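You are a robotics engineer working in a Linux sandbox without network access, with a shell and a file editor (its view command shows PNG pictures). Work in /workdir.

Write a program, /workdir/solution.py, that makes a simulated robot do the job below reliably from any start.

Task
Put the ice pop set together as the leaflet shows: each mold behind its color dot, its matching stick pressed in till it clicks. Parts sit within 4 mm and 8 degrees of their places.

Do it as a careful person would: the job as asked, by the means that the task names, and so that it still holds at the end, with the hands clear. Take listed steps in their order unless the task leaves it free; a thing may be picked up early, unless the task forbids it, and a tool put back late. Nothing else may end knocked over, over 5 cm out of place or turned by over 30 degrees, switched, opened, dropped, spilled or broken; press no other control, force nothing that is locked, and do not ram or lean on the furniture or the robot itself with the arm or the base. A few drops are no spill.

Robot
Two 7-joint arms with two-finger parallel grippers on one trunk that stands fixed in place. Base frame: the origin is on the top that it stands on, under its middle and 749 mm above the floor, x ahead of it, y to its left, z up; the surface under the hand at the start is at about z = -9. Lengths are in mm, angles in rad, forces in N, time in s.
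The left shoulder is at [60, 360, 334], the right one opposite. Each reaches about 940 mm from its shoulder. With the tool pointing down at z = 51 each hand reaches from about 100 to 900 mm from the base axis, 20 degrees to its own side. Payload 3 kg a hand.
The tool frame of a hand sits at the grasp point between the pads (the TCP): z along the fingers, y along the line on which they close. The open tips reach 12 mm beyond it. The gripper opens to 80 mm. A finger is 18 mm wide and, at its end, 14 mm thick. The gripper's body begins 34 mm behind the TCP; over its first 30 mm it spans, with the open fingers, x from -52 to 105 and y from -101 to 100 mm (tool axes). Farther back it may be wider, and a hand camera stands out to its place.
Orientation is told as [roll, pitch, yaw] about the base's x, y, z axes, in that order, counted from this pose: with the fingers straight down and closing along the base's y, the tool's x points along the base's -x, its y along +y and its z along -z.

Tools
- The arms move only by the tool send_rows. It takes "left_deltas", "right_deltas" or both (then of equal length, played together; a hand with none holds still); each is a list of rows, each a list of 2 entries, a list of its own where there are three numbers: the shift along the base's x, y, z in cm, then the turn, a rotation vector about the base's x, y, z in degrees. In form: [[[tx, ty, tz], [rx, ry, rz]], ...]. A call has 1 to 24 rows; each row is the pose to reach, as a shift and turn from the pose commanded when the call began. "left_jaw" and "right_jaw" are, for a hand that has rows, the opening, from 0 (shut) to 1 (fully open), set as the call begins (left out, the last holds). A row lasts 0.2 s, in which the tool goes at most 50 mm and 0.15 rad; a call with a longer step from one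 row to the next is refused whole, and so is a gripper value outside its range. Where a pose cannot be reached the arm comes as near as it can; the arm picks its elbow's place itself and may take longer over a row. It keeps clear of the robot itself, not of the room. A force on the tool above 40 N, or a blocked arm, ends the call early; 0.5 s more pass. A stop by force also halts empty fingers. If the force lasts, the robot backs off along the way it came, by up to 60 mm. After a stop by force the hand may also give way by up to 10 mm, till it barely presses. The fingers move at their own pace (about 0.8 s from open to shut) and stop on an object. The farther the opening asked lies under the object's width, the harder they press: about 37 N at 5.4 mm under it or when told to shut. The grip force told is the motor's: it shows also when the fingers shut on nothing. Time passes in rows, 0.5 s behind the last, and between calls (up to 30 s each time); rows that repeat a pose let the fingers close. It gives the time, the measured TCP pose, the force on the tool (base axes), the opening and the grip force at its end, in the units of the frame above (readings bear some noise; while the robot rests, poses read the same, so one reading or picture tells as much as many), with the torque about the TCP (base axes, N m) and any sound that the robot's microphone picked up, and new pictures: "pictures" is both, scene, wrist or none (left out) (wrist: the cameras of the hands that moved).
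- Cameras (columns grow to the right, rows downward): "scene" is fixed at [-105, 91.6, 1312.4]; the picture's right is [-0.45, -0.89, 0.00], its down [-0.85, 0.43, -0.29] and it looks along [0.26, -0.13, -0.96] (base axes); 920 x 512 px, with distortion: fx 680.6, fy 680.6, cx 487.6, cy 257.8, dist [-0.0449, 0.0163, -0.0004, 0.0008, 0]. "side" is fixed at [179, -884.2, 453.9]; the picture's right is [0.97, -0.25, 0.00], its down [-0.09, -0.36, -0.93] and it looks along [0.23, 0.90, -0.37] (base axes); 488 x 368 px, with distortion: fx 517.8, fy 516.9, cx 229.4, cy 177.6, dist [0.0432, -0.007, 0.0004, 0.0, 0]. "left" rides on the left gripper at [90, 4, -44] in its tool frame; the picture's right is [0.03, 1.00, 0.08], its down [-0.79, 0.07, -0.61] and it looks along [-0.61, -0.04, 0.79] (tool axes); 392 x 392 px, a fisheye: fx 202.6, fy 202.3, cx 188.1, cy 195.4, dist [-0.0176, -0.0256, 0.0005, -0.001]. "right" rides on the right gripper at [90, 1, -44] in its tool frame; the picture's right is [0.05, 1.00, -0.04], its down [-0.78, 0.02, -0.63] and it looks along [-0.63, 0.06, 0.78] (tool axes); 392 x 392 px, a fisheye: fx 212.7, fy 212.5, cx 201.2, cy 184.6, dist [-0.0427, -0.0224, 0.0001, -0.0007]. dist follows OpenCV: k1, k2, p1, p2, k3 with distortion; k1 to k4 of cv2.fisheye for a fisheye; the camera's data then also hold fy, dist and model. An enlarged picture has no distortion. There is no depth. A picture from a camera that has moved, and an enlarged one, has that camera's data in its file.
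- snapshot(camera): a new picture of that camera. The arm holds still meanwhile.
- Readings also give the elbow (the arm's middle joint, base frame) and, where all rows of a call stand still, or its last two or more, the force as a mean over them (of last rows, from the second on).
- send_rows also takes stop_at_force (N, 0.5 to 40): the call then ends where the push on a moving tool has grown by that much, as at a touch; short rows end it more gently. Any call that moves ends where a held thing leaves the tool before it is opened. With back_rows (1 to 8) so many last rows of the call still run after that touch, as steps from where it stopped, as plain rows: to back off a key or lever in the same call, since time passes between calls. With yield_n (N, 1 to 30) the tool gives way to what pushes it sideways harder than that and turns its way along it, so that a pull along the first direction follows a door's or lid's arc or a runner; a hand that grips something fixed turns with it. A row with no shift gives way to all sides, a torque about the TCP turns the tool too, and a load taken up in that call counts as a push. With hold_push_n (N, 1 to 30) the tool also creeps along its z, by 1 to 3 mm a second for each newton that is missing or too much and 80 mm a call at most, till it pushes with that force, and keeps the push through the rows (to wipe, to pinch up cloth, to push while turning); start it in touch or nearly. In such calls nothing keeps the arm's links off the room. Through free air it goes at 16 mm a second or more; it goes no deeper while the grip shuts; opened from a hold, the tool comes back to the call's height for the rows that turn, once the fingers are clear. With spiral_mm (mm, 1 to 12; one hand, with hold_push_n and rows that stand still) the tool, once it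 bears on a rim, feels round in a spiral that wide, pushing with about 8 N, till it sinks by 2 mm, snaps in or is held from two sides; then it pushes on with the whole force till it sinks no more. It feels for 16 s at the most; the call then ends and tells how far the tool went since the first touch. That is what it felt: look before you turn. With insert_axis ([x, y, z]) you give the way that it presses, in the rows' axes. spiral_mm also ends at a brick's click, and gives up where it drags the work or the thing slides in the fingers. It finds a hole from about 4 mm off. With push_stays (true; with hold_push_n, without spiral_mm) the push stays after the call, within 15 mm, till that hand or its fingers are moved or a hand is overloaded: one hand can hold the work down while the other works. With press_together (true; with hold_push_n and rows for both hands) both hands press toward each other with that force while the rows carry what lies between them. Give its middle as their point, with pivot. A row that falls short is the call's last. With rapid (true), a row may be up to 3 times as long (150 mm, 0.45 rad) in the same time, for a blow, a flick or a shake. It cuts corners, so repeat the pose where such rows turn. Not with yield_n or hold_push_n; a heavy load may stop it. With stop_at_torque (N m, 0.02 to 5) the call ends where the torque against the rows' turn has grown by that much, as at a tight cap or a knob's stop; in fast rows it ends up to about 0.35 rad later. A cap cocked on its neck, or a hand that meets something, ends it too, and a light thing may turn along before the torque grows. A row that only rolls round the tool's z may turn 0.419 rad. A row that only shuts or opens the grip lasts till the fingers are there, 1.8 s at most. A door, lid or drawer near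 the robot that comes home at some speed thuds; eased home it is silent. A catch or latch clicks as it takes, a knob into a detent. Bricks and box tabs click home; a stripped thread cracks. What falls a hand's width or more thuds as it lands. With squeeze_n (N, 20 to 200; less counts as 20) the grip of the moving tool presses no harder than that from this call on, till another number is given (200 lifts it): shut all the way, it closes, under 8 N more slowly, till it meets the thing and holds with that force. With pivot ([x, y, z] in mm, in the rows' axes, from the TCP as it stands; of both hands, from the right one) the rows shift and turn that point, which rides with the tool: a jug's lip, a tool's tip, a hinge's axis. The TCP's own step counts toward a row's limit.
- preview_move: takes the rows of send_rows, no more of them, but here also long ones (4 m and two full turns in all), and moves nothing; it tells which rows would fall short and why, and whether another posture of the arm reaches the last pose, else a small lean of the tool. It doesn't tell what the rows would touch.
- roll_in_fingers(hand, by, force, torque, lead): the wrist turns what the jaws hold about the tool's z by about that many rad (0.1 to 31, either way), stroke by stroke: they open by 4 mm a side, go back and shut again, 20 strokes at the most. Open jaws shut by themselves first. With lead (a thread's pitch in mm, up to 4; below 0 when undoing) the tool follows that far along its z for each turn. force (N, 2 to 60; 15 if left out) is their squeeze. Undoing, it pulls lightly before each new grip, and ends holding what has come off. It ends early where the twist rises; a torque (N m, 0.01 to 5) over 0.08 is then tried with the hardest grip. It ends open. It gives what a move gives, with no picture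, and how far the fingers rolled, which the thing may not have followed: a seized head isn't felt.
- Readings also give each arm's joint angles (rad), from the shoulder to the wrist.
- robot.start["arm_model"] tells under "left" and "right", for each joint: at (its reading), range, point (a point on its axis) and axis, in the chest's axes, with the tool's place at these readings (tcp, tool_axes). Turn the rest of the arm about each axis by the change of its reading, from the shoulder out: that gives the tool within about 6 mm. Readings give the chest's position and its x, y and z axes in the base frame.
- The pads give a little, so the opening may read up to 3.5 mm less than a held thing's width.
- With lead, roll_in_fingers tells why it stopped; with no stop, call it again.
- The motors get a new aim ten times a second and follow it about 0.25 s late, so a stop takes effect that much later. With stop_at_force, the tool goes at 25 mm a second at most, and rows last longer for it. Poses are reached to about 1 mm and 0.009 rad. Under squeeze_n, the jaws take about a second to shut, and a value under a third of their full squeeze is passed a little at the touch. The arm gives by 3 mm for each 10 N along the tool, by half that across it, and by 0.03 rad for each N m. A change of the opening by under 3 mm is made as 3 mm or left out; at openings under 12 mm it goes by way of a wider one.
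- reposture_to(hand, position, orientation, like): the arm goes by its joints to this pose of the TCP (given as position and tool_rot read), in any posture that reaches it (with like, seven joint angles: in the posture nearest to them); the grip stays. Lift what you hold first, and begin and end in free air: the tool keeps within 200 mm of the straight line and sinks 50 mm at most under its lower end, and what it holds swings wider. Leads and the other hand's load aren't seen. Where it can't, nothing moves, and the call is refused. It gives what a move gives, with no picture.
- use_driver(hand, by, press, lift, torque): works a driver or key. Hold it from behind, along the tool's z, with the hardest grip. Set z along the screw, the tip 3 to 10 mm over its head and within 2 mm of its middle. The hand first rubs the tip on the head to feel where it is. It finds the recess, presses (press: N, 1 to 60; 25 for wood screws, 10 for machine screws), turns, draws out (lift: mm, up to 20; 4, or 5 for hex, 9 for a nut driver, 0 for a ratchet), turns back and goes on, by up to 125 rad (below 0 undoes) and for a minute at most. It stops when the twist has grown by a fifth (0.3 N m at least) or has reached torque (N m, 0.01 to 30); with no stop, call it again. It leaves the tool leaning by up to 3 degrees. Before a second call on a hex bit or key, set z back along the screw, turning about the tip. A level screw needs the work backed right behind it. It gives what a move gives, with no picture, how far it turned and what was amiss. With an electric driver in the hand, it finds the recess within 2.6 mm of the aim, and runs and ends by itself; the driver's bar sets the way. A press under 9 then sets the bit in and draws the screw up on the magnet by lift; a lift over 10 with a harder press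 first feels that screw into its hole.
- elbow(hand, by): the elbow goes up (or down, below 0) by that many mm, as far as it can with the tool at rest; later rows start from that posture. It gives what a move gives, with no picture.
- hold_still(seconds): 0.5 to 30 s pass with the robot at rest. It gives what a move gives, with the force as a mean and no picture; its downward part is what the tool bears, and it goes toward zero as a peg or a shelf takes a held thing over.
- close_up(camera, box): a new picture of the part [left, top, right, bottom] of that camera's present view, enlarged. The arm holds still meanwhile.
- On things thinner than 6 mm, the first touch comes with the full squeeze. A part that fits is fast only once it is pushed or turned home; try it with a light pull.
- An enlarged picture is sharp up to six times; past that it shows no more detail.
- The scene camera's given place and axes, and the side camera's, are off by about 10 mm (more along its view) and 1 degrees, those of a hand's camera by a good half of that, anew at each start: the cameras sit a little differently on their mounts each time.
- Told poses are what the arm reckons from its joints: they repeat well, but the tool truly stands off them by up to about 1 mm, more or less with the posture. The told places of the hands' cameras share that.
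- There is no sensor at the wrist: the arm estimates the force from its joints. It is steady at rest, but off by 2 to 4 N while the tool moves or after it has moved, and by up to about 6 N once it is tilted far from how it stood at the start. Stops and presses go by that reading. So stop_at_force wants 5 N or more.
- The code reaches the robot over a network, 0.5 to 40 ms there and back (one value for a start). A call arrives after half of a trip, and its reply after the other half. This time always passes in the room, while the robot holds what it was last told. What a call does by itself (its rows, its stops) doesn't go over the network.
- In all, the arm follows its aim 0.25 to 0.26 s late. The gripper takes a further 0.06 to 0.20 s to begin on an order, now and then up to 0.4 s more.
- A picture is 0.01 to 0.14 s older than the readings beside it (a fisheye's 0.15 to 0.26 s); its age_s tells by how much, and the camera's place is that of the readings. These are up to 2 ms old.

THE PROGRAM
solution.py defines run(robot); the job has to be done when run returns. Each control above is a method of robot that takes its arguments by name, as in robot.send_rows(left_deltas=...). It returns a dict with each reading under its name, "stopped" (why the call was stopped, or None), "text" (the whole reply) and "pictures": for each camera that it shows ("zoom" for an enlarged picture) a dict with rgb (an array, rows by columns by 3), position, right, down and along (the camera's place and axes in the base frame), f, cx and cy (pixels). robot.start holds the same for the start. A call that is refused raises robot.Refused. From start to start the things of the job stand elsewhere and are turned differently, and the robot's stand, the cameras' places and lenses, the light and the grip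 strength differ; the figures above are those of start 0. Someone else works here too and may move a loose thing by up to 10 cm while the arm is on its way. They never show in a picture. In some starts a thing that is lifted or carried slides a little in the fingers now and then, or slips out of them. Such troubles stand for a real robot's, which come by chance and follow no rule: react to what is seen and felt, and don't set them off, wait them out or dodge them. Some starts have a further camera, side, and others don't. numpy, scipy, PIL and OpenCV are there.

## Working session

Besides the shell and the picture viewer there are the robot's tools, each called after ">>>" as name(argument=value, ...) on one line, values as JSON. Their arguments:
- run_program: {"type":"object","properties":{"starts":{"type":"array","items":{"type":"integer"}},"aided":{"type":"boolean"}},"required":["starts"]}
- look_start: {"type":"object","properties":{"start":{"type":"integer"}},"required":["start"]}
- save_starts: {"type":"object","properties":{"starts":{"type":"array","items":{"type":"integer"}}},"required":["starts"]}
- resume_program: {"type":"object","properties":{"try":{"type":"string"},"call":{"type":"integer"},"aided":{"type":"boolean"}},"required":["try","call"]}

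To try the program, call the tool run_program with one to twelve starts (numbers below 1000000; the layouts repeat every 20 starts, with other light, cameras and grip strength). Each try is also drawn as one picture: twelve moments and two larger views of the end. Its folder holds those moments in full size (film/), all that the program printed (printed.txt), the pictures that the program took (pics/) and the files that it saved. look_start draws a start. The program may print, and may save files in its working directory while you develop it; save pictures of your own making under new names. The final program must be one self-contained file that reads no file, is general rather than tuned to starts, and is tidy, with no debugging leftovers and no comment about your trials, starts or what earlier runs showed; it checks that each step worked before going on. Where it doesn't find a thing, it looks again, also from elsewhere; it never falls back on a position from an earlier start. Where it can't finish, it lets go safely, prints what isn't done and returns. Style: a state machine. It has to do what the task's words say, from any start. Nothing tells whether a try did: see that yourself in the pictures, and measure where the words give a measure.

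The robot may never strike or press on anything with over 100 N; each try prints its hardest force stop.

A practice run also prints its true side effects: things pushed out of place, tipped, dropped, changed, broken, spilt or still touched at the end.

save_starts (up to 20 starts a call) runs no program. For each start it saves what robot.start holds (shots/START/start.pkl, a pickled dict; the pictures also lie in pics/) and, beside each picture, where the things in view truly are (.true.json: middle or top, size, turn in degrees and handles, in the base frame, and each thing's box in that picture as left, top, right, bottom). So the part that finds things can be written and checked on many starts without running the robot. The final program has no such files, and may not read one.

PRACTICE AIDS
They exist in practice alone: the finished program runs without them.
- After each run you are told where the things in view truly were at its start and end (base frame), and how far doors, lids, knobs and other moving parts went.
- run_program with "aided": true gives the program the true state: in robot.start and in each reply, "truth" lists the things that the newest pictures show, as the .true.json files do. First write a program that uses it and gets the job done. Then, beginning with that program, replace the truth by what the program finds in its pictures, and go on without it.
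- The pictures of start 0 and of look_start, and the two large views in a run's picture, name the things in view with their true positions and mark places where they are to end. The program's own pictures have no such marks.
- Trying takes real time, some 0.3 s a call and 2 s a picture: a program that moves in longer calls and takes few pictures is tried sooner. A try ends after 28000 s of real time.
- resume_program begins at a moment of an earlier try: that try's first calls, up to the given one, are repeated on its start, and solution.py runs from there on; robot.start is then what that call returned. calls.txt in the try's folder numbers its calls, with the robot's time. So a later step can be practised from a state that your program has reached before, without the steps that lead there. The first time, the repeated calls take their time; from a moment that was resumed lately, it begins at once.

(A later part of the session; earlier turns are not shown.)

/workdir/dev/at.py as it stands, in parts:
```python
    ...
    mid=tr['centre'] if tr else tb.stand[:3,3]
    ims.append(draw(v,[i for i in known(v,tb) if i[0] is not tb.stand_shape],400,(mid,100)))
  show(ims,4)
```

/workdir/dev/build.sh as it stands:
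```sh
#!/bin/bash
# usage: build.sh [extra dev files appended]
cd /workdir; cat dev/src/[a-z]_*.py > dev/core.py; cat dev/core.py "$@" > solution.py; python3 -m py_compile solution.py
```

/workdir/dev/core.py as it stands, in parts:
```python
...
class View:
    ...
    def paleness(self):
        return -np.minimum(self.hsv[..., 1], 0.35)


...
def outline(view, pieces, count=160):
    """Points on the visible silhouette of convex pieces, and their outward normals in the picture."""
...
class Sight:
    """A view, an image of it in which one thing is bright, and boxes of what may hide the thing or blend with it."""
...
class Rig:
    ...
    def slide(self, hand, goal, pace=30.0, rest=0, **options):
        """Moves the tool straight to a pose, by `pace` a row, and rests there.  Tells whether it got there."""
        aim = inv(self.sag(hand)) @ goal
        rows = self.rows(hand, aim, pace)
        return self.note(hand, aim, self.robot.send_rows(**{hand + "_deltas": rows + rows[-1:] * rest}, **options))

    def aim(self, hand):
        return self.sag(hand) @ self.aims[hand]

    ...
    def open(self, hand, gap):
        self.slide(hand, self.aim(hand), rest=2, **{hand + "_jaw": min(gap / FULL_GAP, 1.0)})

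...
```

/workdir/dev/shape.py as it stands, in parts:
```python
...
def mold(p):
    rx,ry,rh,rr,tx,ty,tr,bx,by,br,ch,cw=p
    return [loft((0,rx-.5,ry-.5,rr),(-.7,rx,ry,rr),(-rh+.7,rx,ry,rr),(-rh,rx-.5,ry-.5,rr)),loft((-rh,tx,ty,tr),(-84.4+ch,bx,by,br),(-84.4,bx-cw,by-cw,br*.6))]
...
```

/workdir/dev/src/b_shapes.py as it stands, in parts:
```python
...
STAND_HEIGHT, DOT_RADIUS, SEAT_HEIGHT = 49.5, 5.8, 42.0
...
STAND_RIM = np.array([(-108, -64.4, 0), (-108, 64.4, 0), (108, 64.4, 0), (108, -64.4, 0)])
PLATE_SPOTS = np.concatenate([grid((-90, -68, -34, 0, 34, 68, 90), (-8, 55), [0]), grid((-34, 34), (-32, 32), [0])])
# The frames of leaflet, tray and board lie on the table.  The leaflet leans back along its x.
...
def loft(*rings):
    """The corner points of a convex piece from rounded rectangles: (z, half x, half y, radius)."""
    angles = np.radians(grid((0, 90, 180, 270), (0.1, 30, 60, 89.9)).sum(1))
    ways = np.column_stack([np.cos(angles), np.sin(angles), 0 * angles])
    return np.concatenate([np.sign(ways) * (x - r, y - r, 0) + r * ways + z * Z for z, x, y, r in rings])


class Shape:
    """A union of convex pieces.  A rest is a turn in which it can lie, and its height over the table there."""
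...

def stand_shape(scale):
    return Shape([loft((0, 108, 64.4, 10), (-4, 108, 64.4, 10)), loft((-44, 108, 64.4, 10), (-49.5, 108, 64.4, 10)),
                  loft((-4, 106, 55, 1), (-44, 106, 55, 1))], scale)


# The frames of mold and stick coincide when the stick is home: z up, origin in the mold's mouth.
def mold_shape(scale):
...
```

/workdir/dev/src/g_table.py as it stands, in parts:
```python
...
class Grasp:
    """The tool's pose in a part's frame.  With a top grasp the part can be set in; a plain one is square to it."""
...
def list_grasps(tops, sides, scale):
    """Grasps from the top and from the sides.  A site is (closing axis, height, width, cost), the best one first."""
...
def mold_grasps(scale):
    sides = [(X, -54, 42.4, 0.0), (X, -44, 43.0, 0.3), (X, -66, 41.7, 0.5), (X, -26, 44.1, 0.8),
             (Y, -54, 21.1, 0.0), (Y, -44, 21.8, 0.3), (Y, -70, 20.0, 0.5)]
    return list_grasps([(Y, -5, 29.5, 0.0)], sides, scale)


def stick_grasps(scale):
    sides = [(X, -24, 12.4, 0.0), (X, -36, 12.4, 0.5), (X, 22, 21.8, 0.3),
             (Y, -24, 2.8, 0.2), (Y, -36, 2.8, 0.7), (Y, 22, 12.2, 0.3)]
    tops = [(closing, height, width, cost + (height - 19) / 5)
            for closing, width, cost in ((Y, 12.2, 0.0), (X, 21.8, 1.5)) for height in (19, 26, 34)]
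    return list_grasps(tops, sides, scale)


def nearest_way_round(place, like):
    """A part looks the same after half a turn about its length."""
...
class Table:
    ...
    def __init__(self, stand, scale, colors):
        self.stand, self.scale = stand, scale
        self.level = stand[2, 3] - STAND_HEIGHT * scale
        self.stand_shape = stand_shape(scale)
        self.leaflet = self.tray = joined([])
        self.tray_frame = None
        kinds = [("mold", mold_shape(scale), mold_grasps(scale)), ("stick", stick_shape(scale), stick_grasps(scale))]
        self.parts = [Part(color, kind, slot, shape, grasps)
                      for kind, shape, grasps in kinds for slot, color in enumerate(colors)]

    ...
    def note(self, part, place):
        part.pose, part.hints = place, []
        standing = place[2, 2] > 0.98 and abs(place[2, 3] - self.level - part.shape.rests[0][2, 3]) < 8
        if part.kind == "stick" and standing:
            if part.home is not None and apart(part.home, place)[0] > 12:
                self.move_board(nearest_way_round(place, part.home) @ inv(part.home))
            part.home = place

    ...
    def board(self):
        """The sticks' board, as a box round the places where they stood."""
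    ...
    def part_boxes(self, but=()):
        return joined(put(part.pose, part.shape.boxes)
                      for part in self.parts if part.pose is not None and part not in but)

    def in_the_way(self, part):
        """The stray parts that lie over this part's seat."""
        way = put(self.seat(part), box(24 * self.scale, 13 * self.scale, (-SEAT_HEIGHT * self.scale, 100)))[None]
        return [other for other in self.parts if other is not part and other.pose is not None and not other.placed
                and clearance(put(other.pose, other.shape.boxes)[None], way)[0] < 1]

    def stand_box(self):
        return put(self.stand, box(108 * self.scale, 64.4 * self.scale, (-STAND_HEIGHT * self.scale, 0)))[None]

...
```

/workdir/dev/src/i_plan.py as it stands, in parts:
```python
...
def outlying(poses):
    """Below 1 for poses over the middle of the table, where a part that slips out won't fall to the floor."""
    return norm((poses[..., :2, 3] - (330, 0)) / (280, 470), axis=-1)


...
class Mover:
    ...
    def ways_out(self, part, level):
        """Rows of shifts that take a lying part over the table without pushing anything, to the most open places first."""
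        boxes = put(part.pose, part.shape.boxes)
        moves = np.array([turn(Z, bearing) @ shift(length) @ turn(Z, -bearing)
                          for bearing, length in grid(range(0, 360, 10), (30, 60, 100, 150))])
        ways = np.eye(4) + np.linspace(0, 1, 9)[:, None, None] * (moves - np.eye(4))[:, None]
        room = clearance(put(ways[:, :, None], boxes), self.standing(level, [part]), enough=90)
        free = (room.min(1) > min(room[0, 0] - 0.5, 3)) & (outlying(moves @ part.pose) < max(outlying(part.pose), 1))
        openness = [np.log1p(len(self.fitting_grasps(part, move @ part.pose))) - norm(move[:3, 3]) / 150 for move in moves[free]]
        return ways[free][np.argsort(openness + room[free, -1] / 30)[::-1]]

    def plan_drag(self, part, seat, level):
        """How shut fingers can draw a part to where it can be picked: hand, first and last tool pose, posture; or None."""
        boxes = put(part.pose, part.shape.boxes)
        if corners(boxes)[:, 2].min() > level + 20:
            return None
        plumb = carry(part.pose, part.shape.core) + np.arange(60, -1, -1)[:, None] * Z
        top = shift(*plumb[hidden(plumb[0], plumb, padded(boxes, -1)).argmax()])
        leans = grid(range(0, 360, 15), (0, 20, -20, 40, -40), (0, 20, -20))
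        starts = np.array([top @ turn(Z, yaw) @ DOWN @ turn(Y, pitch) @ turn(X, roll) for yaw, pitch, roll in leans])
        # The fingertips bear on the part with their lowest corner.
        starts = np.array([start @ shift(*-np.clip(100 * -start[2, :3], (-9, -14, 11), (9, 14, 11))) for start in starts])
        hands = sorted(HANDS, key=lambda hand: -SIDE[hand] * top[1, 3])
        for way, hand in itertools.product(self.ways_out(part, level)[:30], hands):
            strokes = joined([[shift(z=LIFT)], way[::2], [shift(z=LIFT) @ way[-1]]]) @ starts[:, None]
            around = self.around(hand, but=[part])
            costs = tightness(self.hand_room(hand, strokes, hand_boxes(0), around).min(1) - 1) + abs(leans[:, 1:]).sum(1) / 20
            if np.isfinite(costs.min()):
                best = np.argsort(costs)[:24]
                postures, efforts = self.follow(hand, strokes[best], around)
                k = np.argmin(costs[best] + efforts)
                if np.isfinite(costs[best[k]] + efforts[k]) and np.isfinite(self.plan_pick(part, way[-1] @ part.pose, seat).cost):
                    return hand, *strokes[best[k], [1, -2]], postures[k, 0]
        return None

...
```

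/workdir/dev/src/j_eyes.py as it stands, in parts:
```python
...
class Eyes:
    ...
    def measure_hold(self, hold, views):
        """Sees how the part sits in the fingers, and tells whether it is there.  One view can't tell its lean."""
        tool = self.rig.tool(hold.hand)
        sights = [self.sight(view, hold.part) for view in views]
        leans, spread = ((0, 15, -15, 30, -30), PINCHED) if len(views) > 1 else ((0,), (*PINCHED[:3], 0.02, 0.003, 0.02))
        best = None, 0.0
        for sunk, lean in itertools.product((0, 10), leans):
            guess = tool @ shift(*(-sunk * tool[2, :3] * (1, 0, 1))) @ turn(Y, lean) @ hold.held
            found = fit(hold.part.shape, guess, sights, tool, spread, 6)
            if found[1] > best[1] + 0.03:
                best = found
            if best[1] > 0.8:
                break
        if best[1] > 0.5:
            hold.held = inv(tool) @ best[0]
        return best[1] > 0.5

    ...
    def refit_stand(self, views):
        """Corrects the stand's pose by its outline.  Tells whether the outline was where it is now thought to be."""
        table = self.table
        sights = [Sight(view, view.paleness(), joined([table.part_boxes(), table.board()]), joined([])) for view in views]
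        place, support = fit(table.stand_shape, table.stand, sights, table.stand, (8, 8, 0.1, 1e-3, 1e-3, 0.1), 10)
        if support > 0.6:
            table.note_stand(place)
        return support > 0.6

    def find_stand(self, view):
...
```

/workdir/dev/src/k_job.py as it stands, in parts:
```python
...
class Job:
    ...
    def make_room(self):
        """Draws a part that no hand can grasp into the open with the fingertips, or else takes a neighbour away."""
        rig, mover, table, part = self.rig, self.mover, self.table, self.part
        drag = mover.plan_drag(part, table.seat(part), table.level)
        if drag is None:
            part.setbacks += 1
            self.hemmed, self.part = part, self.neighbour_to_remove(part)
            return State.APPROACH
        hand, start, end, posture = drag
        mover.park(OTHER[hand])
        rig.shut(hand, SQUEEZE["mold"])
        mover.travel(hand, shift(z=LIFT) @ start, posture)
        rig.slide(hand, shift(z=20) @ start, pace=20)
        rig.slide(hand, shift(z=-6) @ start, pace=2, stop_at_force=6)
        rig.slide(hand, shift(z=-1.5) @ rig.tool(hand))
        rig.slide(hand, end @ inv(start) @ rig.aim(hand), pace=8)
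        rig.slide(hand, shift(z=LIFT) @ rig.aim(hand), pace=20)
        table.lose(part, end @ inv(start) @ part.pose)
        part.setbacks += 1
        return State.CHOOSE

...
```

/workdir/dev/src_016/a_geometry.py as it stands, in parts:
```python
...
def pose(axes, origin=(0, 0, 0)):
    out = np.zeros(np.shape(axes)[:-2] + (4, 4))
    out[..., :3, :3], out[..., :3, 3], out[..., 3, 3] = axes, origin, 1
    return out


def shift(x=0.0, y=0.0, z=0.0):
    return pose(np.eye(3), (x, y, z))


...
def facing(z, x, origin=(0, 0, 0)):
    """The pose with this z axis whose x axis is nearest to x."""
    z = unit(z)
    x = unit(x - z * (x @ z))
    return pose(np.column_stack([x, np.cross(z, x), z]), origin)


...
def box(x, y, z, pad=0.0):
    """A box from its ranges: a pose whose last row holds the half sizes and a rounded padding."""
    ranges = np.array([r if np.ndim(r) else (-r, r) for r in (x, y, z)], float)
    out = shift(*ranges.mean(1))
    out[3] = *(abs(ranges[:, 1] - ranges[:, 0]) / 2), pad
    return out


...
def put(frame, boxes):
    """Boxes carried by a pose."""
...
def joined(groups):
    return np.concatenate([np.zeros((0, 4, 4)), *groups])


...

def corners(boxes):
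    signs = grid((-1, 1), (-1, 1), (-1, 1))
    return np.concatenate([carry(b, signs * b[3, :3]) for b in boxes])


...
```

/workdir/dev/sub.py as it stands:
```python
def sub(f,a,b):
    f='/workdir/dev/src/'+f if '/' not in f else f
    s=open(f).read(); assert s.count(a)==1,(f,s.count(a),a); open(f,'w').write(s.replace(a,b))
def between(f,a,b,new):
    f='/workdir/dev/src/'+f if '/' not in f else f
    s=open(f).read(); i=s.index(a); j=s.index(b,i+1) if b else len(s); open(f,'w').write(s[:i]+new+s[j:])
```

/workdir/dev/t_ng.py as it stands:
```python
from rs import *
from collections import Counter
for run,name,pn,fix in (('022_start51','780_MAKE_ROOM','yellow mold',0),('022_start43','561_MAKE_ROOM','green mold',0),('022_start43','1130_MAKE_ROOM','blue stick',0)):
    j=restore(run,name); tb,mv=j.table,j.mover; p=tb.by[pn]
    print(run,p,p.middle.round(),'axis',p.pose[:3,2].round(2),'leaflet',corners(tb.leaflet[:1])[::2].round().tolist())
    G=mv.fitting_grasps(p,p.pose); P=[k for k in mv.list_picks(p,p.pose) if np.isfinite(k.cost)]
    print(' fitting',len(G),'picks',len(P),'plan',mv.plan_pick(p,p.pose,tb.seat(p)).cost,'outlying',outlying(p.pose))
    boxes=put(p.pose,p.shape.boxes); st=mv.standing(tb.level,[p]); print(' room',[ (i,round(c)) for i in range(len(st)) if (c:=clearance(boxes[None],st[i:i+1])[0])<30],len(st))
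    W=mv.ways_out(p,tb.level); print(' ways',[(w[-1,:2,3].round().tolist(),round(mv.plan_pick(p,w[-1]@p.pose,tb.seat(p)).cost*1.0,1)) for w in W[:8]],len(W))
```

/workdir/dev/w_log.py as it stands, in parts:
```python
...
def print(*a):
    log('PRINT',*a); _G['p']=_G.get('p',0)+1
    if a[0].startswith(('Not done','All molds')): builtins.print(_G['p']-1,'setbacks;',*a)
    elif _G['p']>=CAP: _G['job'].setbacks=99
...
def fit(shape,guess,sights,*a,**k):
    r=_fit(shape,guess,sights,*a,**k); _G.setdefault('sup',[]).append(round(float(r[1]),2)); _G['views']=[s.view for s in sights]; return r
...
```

View /workdir/dev/v.jpg

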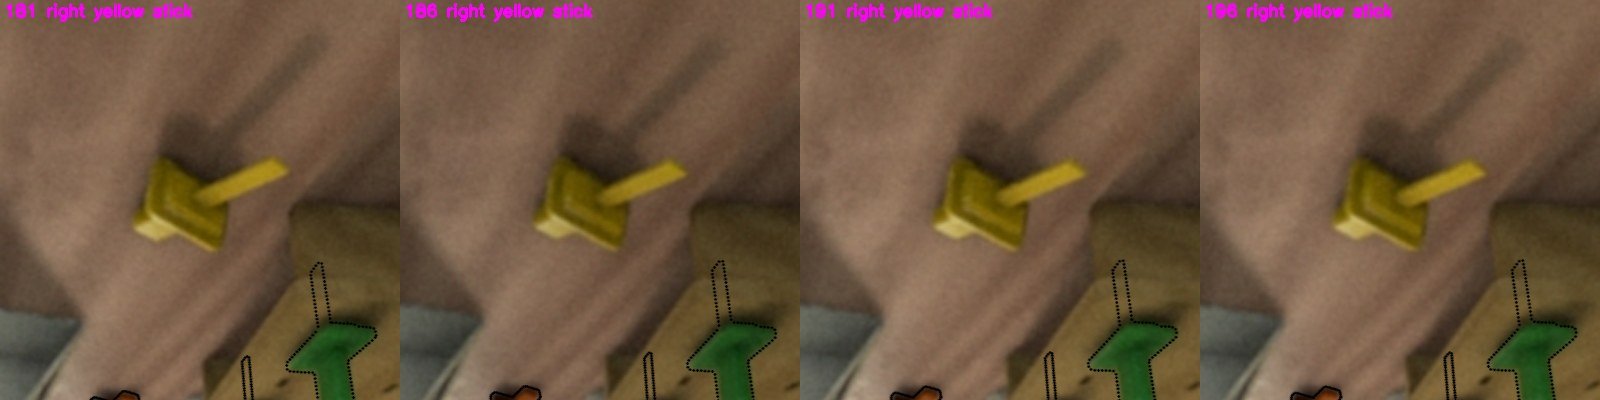

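```bash
cd /workdir/dev; python3 - <<'E'
from sub import *
between('b_shapes.py',"def stand_shape(scale):","# The frames of mold and stick",'''def plate_shape(scale):
    return Shape([loft((0, 108, 64.4, 10), (-4, 108, 64.4, 10))], scale)


''')
sub('g_table.py',"self.stand_shape = stand_shape(scale)","self.plate = plate_shape(scale)")
sub('b_shapes.py',"PLATE_SPOTS =","STAND_BASE = np.array([box(106, 62, (-44, -49.5)), box(104, 53, (-8, -44))])\nPLATE_SPOTS =")
between('j_eyes.py','''        """Corrects the stand's pose by its outline.''',"        if support > 0.6:\n            table.note_stand",'''        """Corrects the stand's pose by the outline of its top plate.  Tells whether that was found."""
        table = self.table
        screens, base = joined([table.part_boxes(), table.board()]), put(table.stand, scaled(STAND_BASE, table.scale))
        sights = [Sight(view, view.paleness(), screens, base) for view in views]
        place, support = fit(table.plate, table.stand, sights, table.stand, (8, 8, 0.1, 1e-3, 1e-3, 0.1), 10)
''')
sub('a_geometry.py',"def corners(boxes):",'''def scaled(boxes, scale):
    out = np.array(boxes)
    out[..., :3, 3] *= scale
    out[..., 3, :] *= scale
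    return out


def corners(boxes):''')
sub('g_table.py',"put(self.stand, box(108 * self.scale, 64.4 * self.scale, (-STAND_HEIGHT * self.scale, 0)))[None]","put(self.stand, scaled(box(108, 64.4, (-STAND_HEIGHT, 0)), self.scale))[None]")
sub('g_table.py',"box(24 * self.scale, 13 * self.scale, (-SEAT_HEIGHT * self.scale, 100)))[None]","scaled(box(24, 13, (-SEAT_HEIGHT, 100)), self.scale))[None]")
sub('g_table.py',"(X, -26, 44.1, 0.8),\n             (Y","(X, -26, 44.1, 0.8),\n             (X, -15, 44.6, 1.5), (Y")
sub('g_table.py',"    return list_grasps(tops, sides, scale)\n\n\ndef nearest",'''    guard_edges = [facing(-out, way * np.cross(Z, out), (reach * out + 2 * Z) * scale + 12 * out)
                   for out, reach in ((X, 22.5), (-X, 22.5), (Y, 11.3), (-Y, 11.3)) for way in (1, -1)]
    return list_grasps(tops, sides, scale) + [Grasp(tool, 4.0, 16.0, 3.0, False, False) for tool in guard_edges]


def nearest''')
sub('j_eyes.py',"if found[1] > best[1] + 0.03:","if found[1] > best[1] + 0.1:")
sub('k_job.py','''        if support > 0.6:
            self.table.note(mold, place)
            mold.placed = True
        return support > 0.6''','''        if support > 0.75:
            self.table.note(mold, place)
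            mold.placed = True
        return support > 0.75''')
sub('k_job.py',"rig.slide(hand, end @ inv(start) @ rig.aim(hand), pace=8)","rig.slide(hand, end @ inv(start) @ rig.aim(hand), pace=8, stop_at_force=15)")
sub('k_job.py',"rig.slide(hand, shift(z=20) @ start, pace=20)","rig.slide(hand, shift(z=25) @ start, pace=20)")
sub('i_plan.py',"if corners(boxes)[:, 2].min() > level + 20:","if corners(boxes)[:, 2].min() > level + 20 or abs(part.pose[2, 2]) > 0.7:")
sub('i_plan.py',"< max(outlying(part.pose), 1))","< max(outlying(part.pose), 1.15))")
for f in ('vw.py','at.py'):
    s=open(f).read().replace('tb.stand_shape','tb.plate'); open(f,'w').write(s)
sub('/workdir/dev/t_drag.py',"    rng=np","    print('--',n); rng=np")
E
cd /workdir; dev/build.sh dev/w_log.py dev/w_drop.py; cd dev;  timeout 500 python3 t_drag.py "[0,4,6]" | sed 's/np.float64//g;s/array//g'; python3 t_ng.py | sed 's/np.float64//g' | grep "fitt\|ways"
```

```text
-- 0
0 orange stick [580. 284.  14.] ('left', ([-34.,  94.]), ([ 0.17, -0.62, -0.77]), 'then cost', (2.652301265936117)) 3.3
0 yellow mold [495. 261.   6.] ('left', ([17., 98.]), ([-0.  , -0.64, -0.77]), 'then cost', (5.758241416762704)) 5.6
0 green stick [126. 224.  10.] ('left', ([-77., -64.]), ([-0.34,  0.6 , -0.72]), 'then cost', (10.306364355648814)) 9.4
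-- 4
4 orange stick [ 442. -124.    9.] ('right', ([-5., 30.]), ([-0.34,  0.  , -0.94]), 'then cost', (17.46352236360218)) 3.0
4 yellow mold [ 204. -417.   10.] ('right', ([ 17., -98.]), ([-0.49,  0.49, -0.72]), 'then cost', (8.045960966681484)) 23.6
-- 6
6 yellow stick [ 188. -282.   21.] ('right', ([-75., 130.]), ([-0.6 , -0.34, -0.72]), 'then cost', (7.751296503366597)) 8.9
6 yellow stick [ 502. -238.   21.] ('right', ([  51., -141.]), ([-0.24, -0.24, -0.94]), 'then cost', (2.3860551259275002)) 5.7
6 green mold [ 233. -296.   24.] ('right', ([-75., 130.]), ([-0.32, -0.34, -0.88]), 'then cost', (7.863444737735123)) 11.6
6 orange mold [209. -77.  24.] ('left', ([-64., -77.]), ([ 0.,  0., -1.]), 'then cost', (7.531498905064004)) 9.8
6 orange stick [ 196. -405.   16.] ('right', ([  0., -30.]), ([-0.56, -0.32, -0.77]), 'then cost', (22.110706938115868)) 16.2
6 orange stick [ 157. -299.   11.] None 21.6
 fitting 0 picks 0 plan inf outlying 0.958006612510482
 ways [([30.0, -52.0], (16.9)), ([15.0, -26.0], (18.5)), ([21.0, -56.0], (18.8)), ([17.0, -98.0], (19.2)), ([10.0, -28.0], (21.6)), ([10.0, -59.0], inf), ([-5.0, -30.0], inf), ([-10.0, -28.0], inf)] 26
 fitting 72 picks 8 plan 22.141525374983235 outlying 0.7735072057762232
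 ways [([30.0, 5.0], inf), ([30.0, 0.0], inf), ([28.0, 10.0], inf), ([30.0, -5.0], inf), ([59.0, 10.0], inf)] 5
 fitting 0 picks 0 plan inf outlying 0.7935612641892555
 ways [] 0
```

```bash
cd /workdir; dev/build.sh dev/w_log.py
```

```text
(no output)
```

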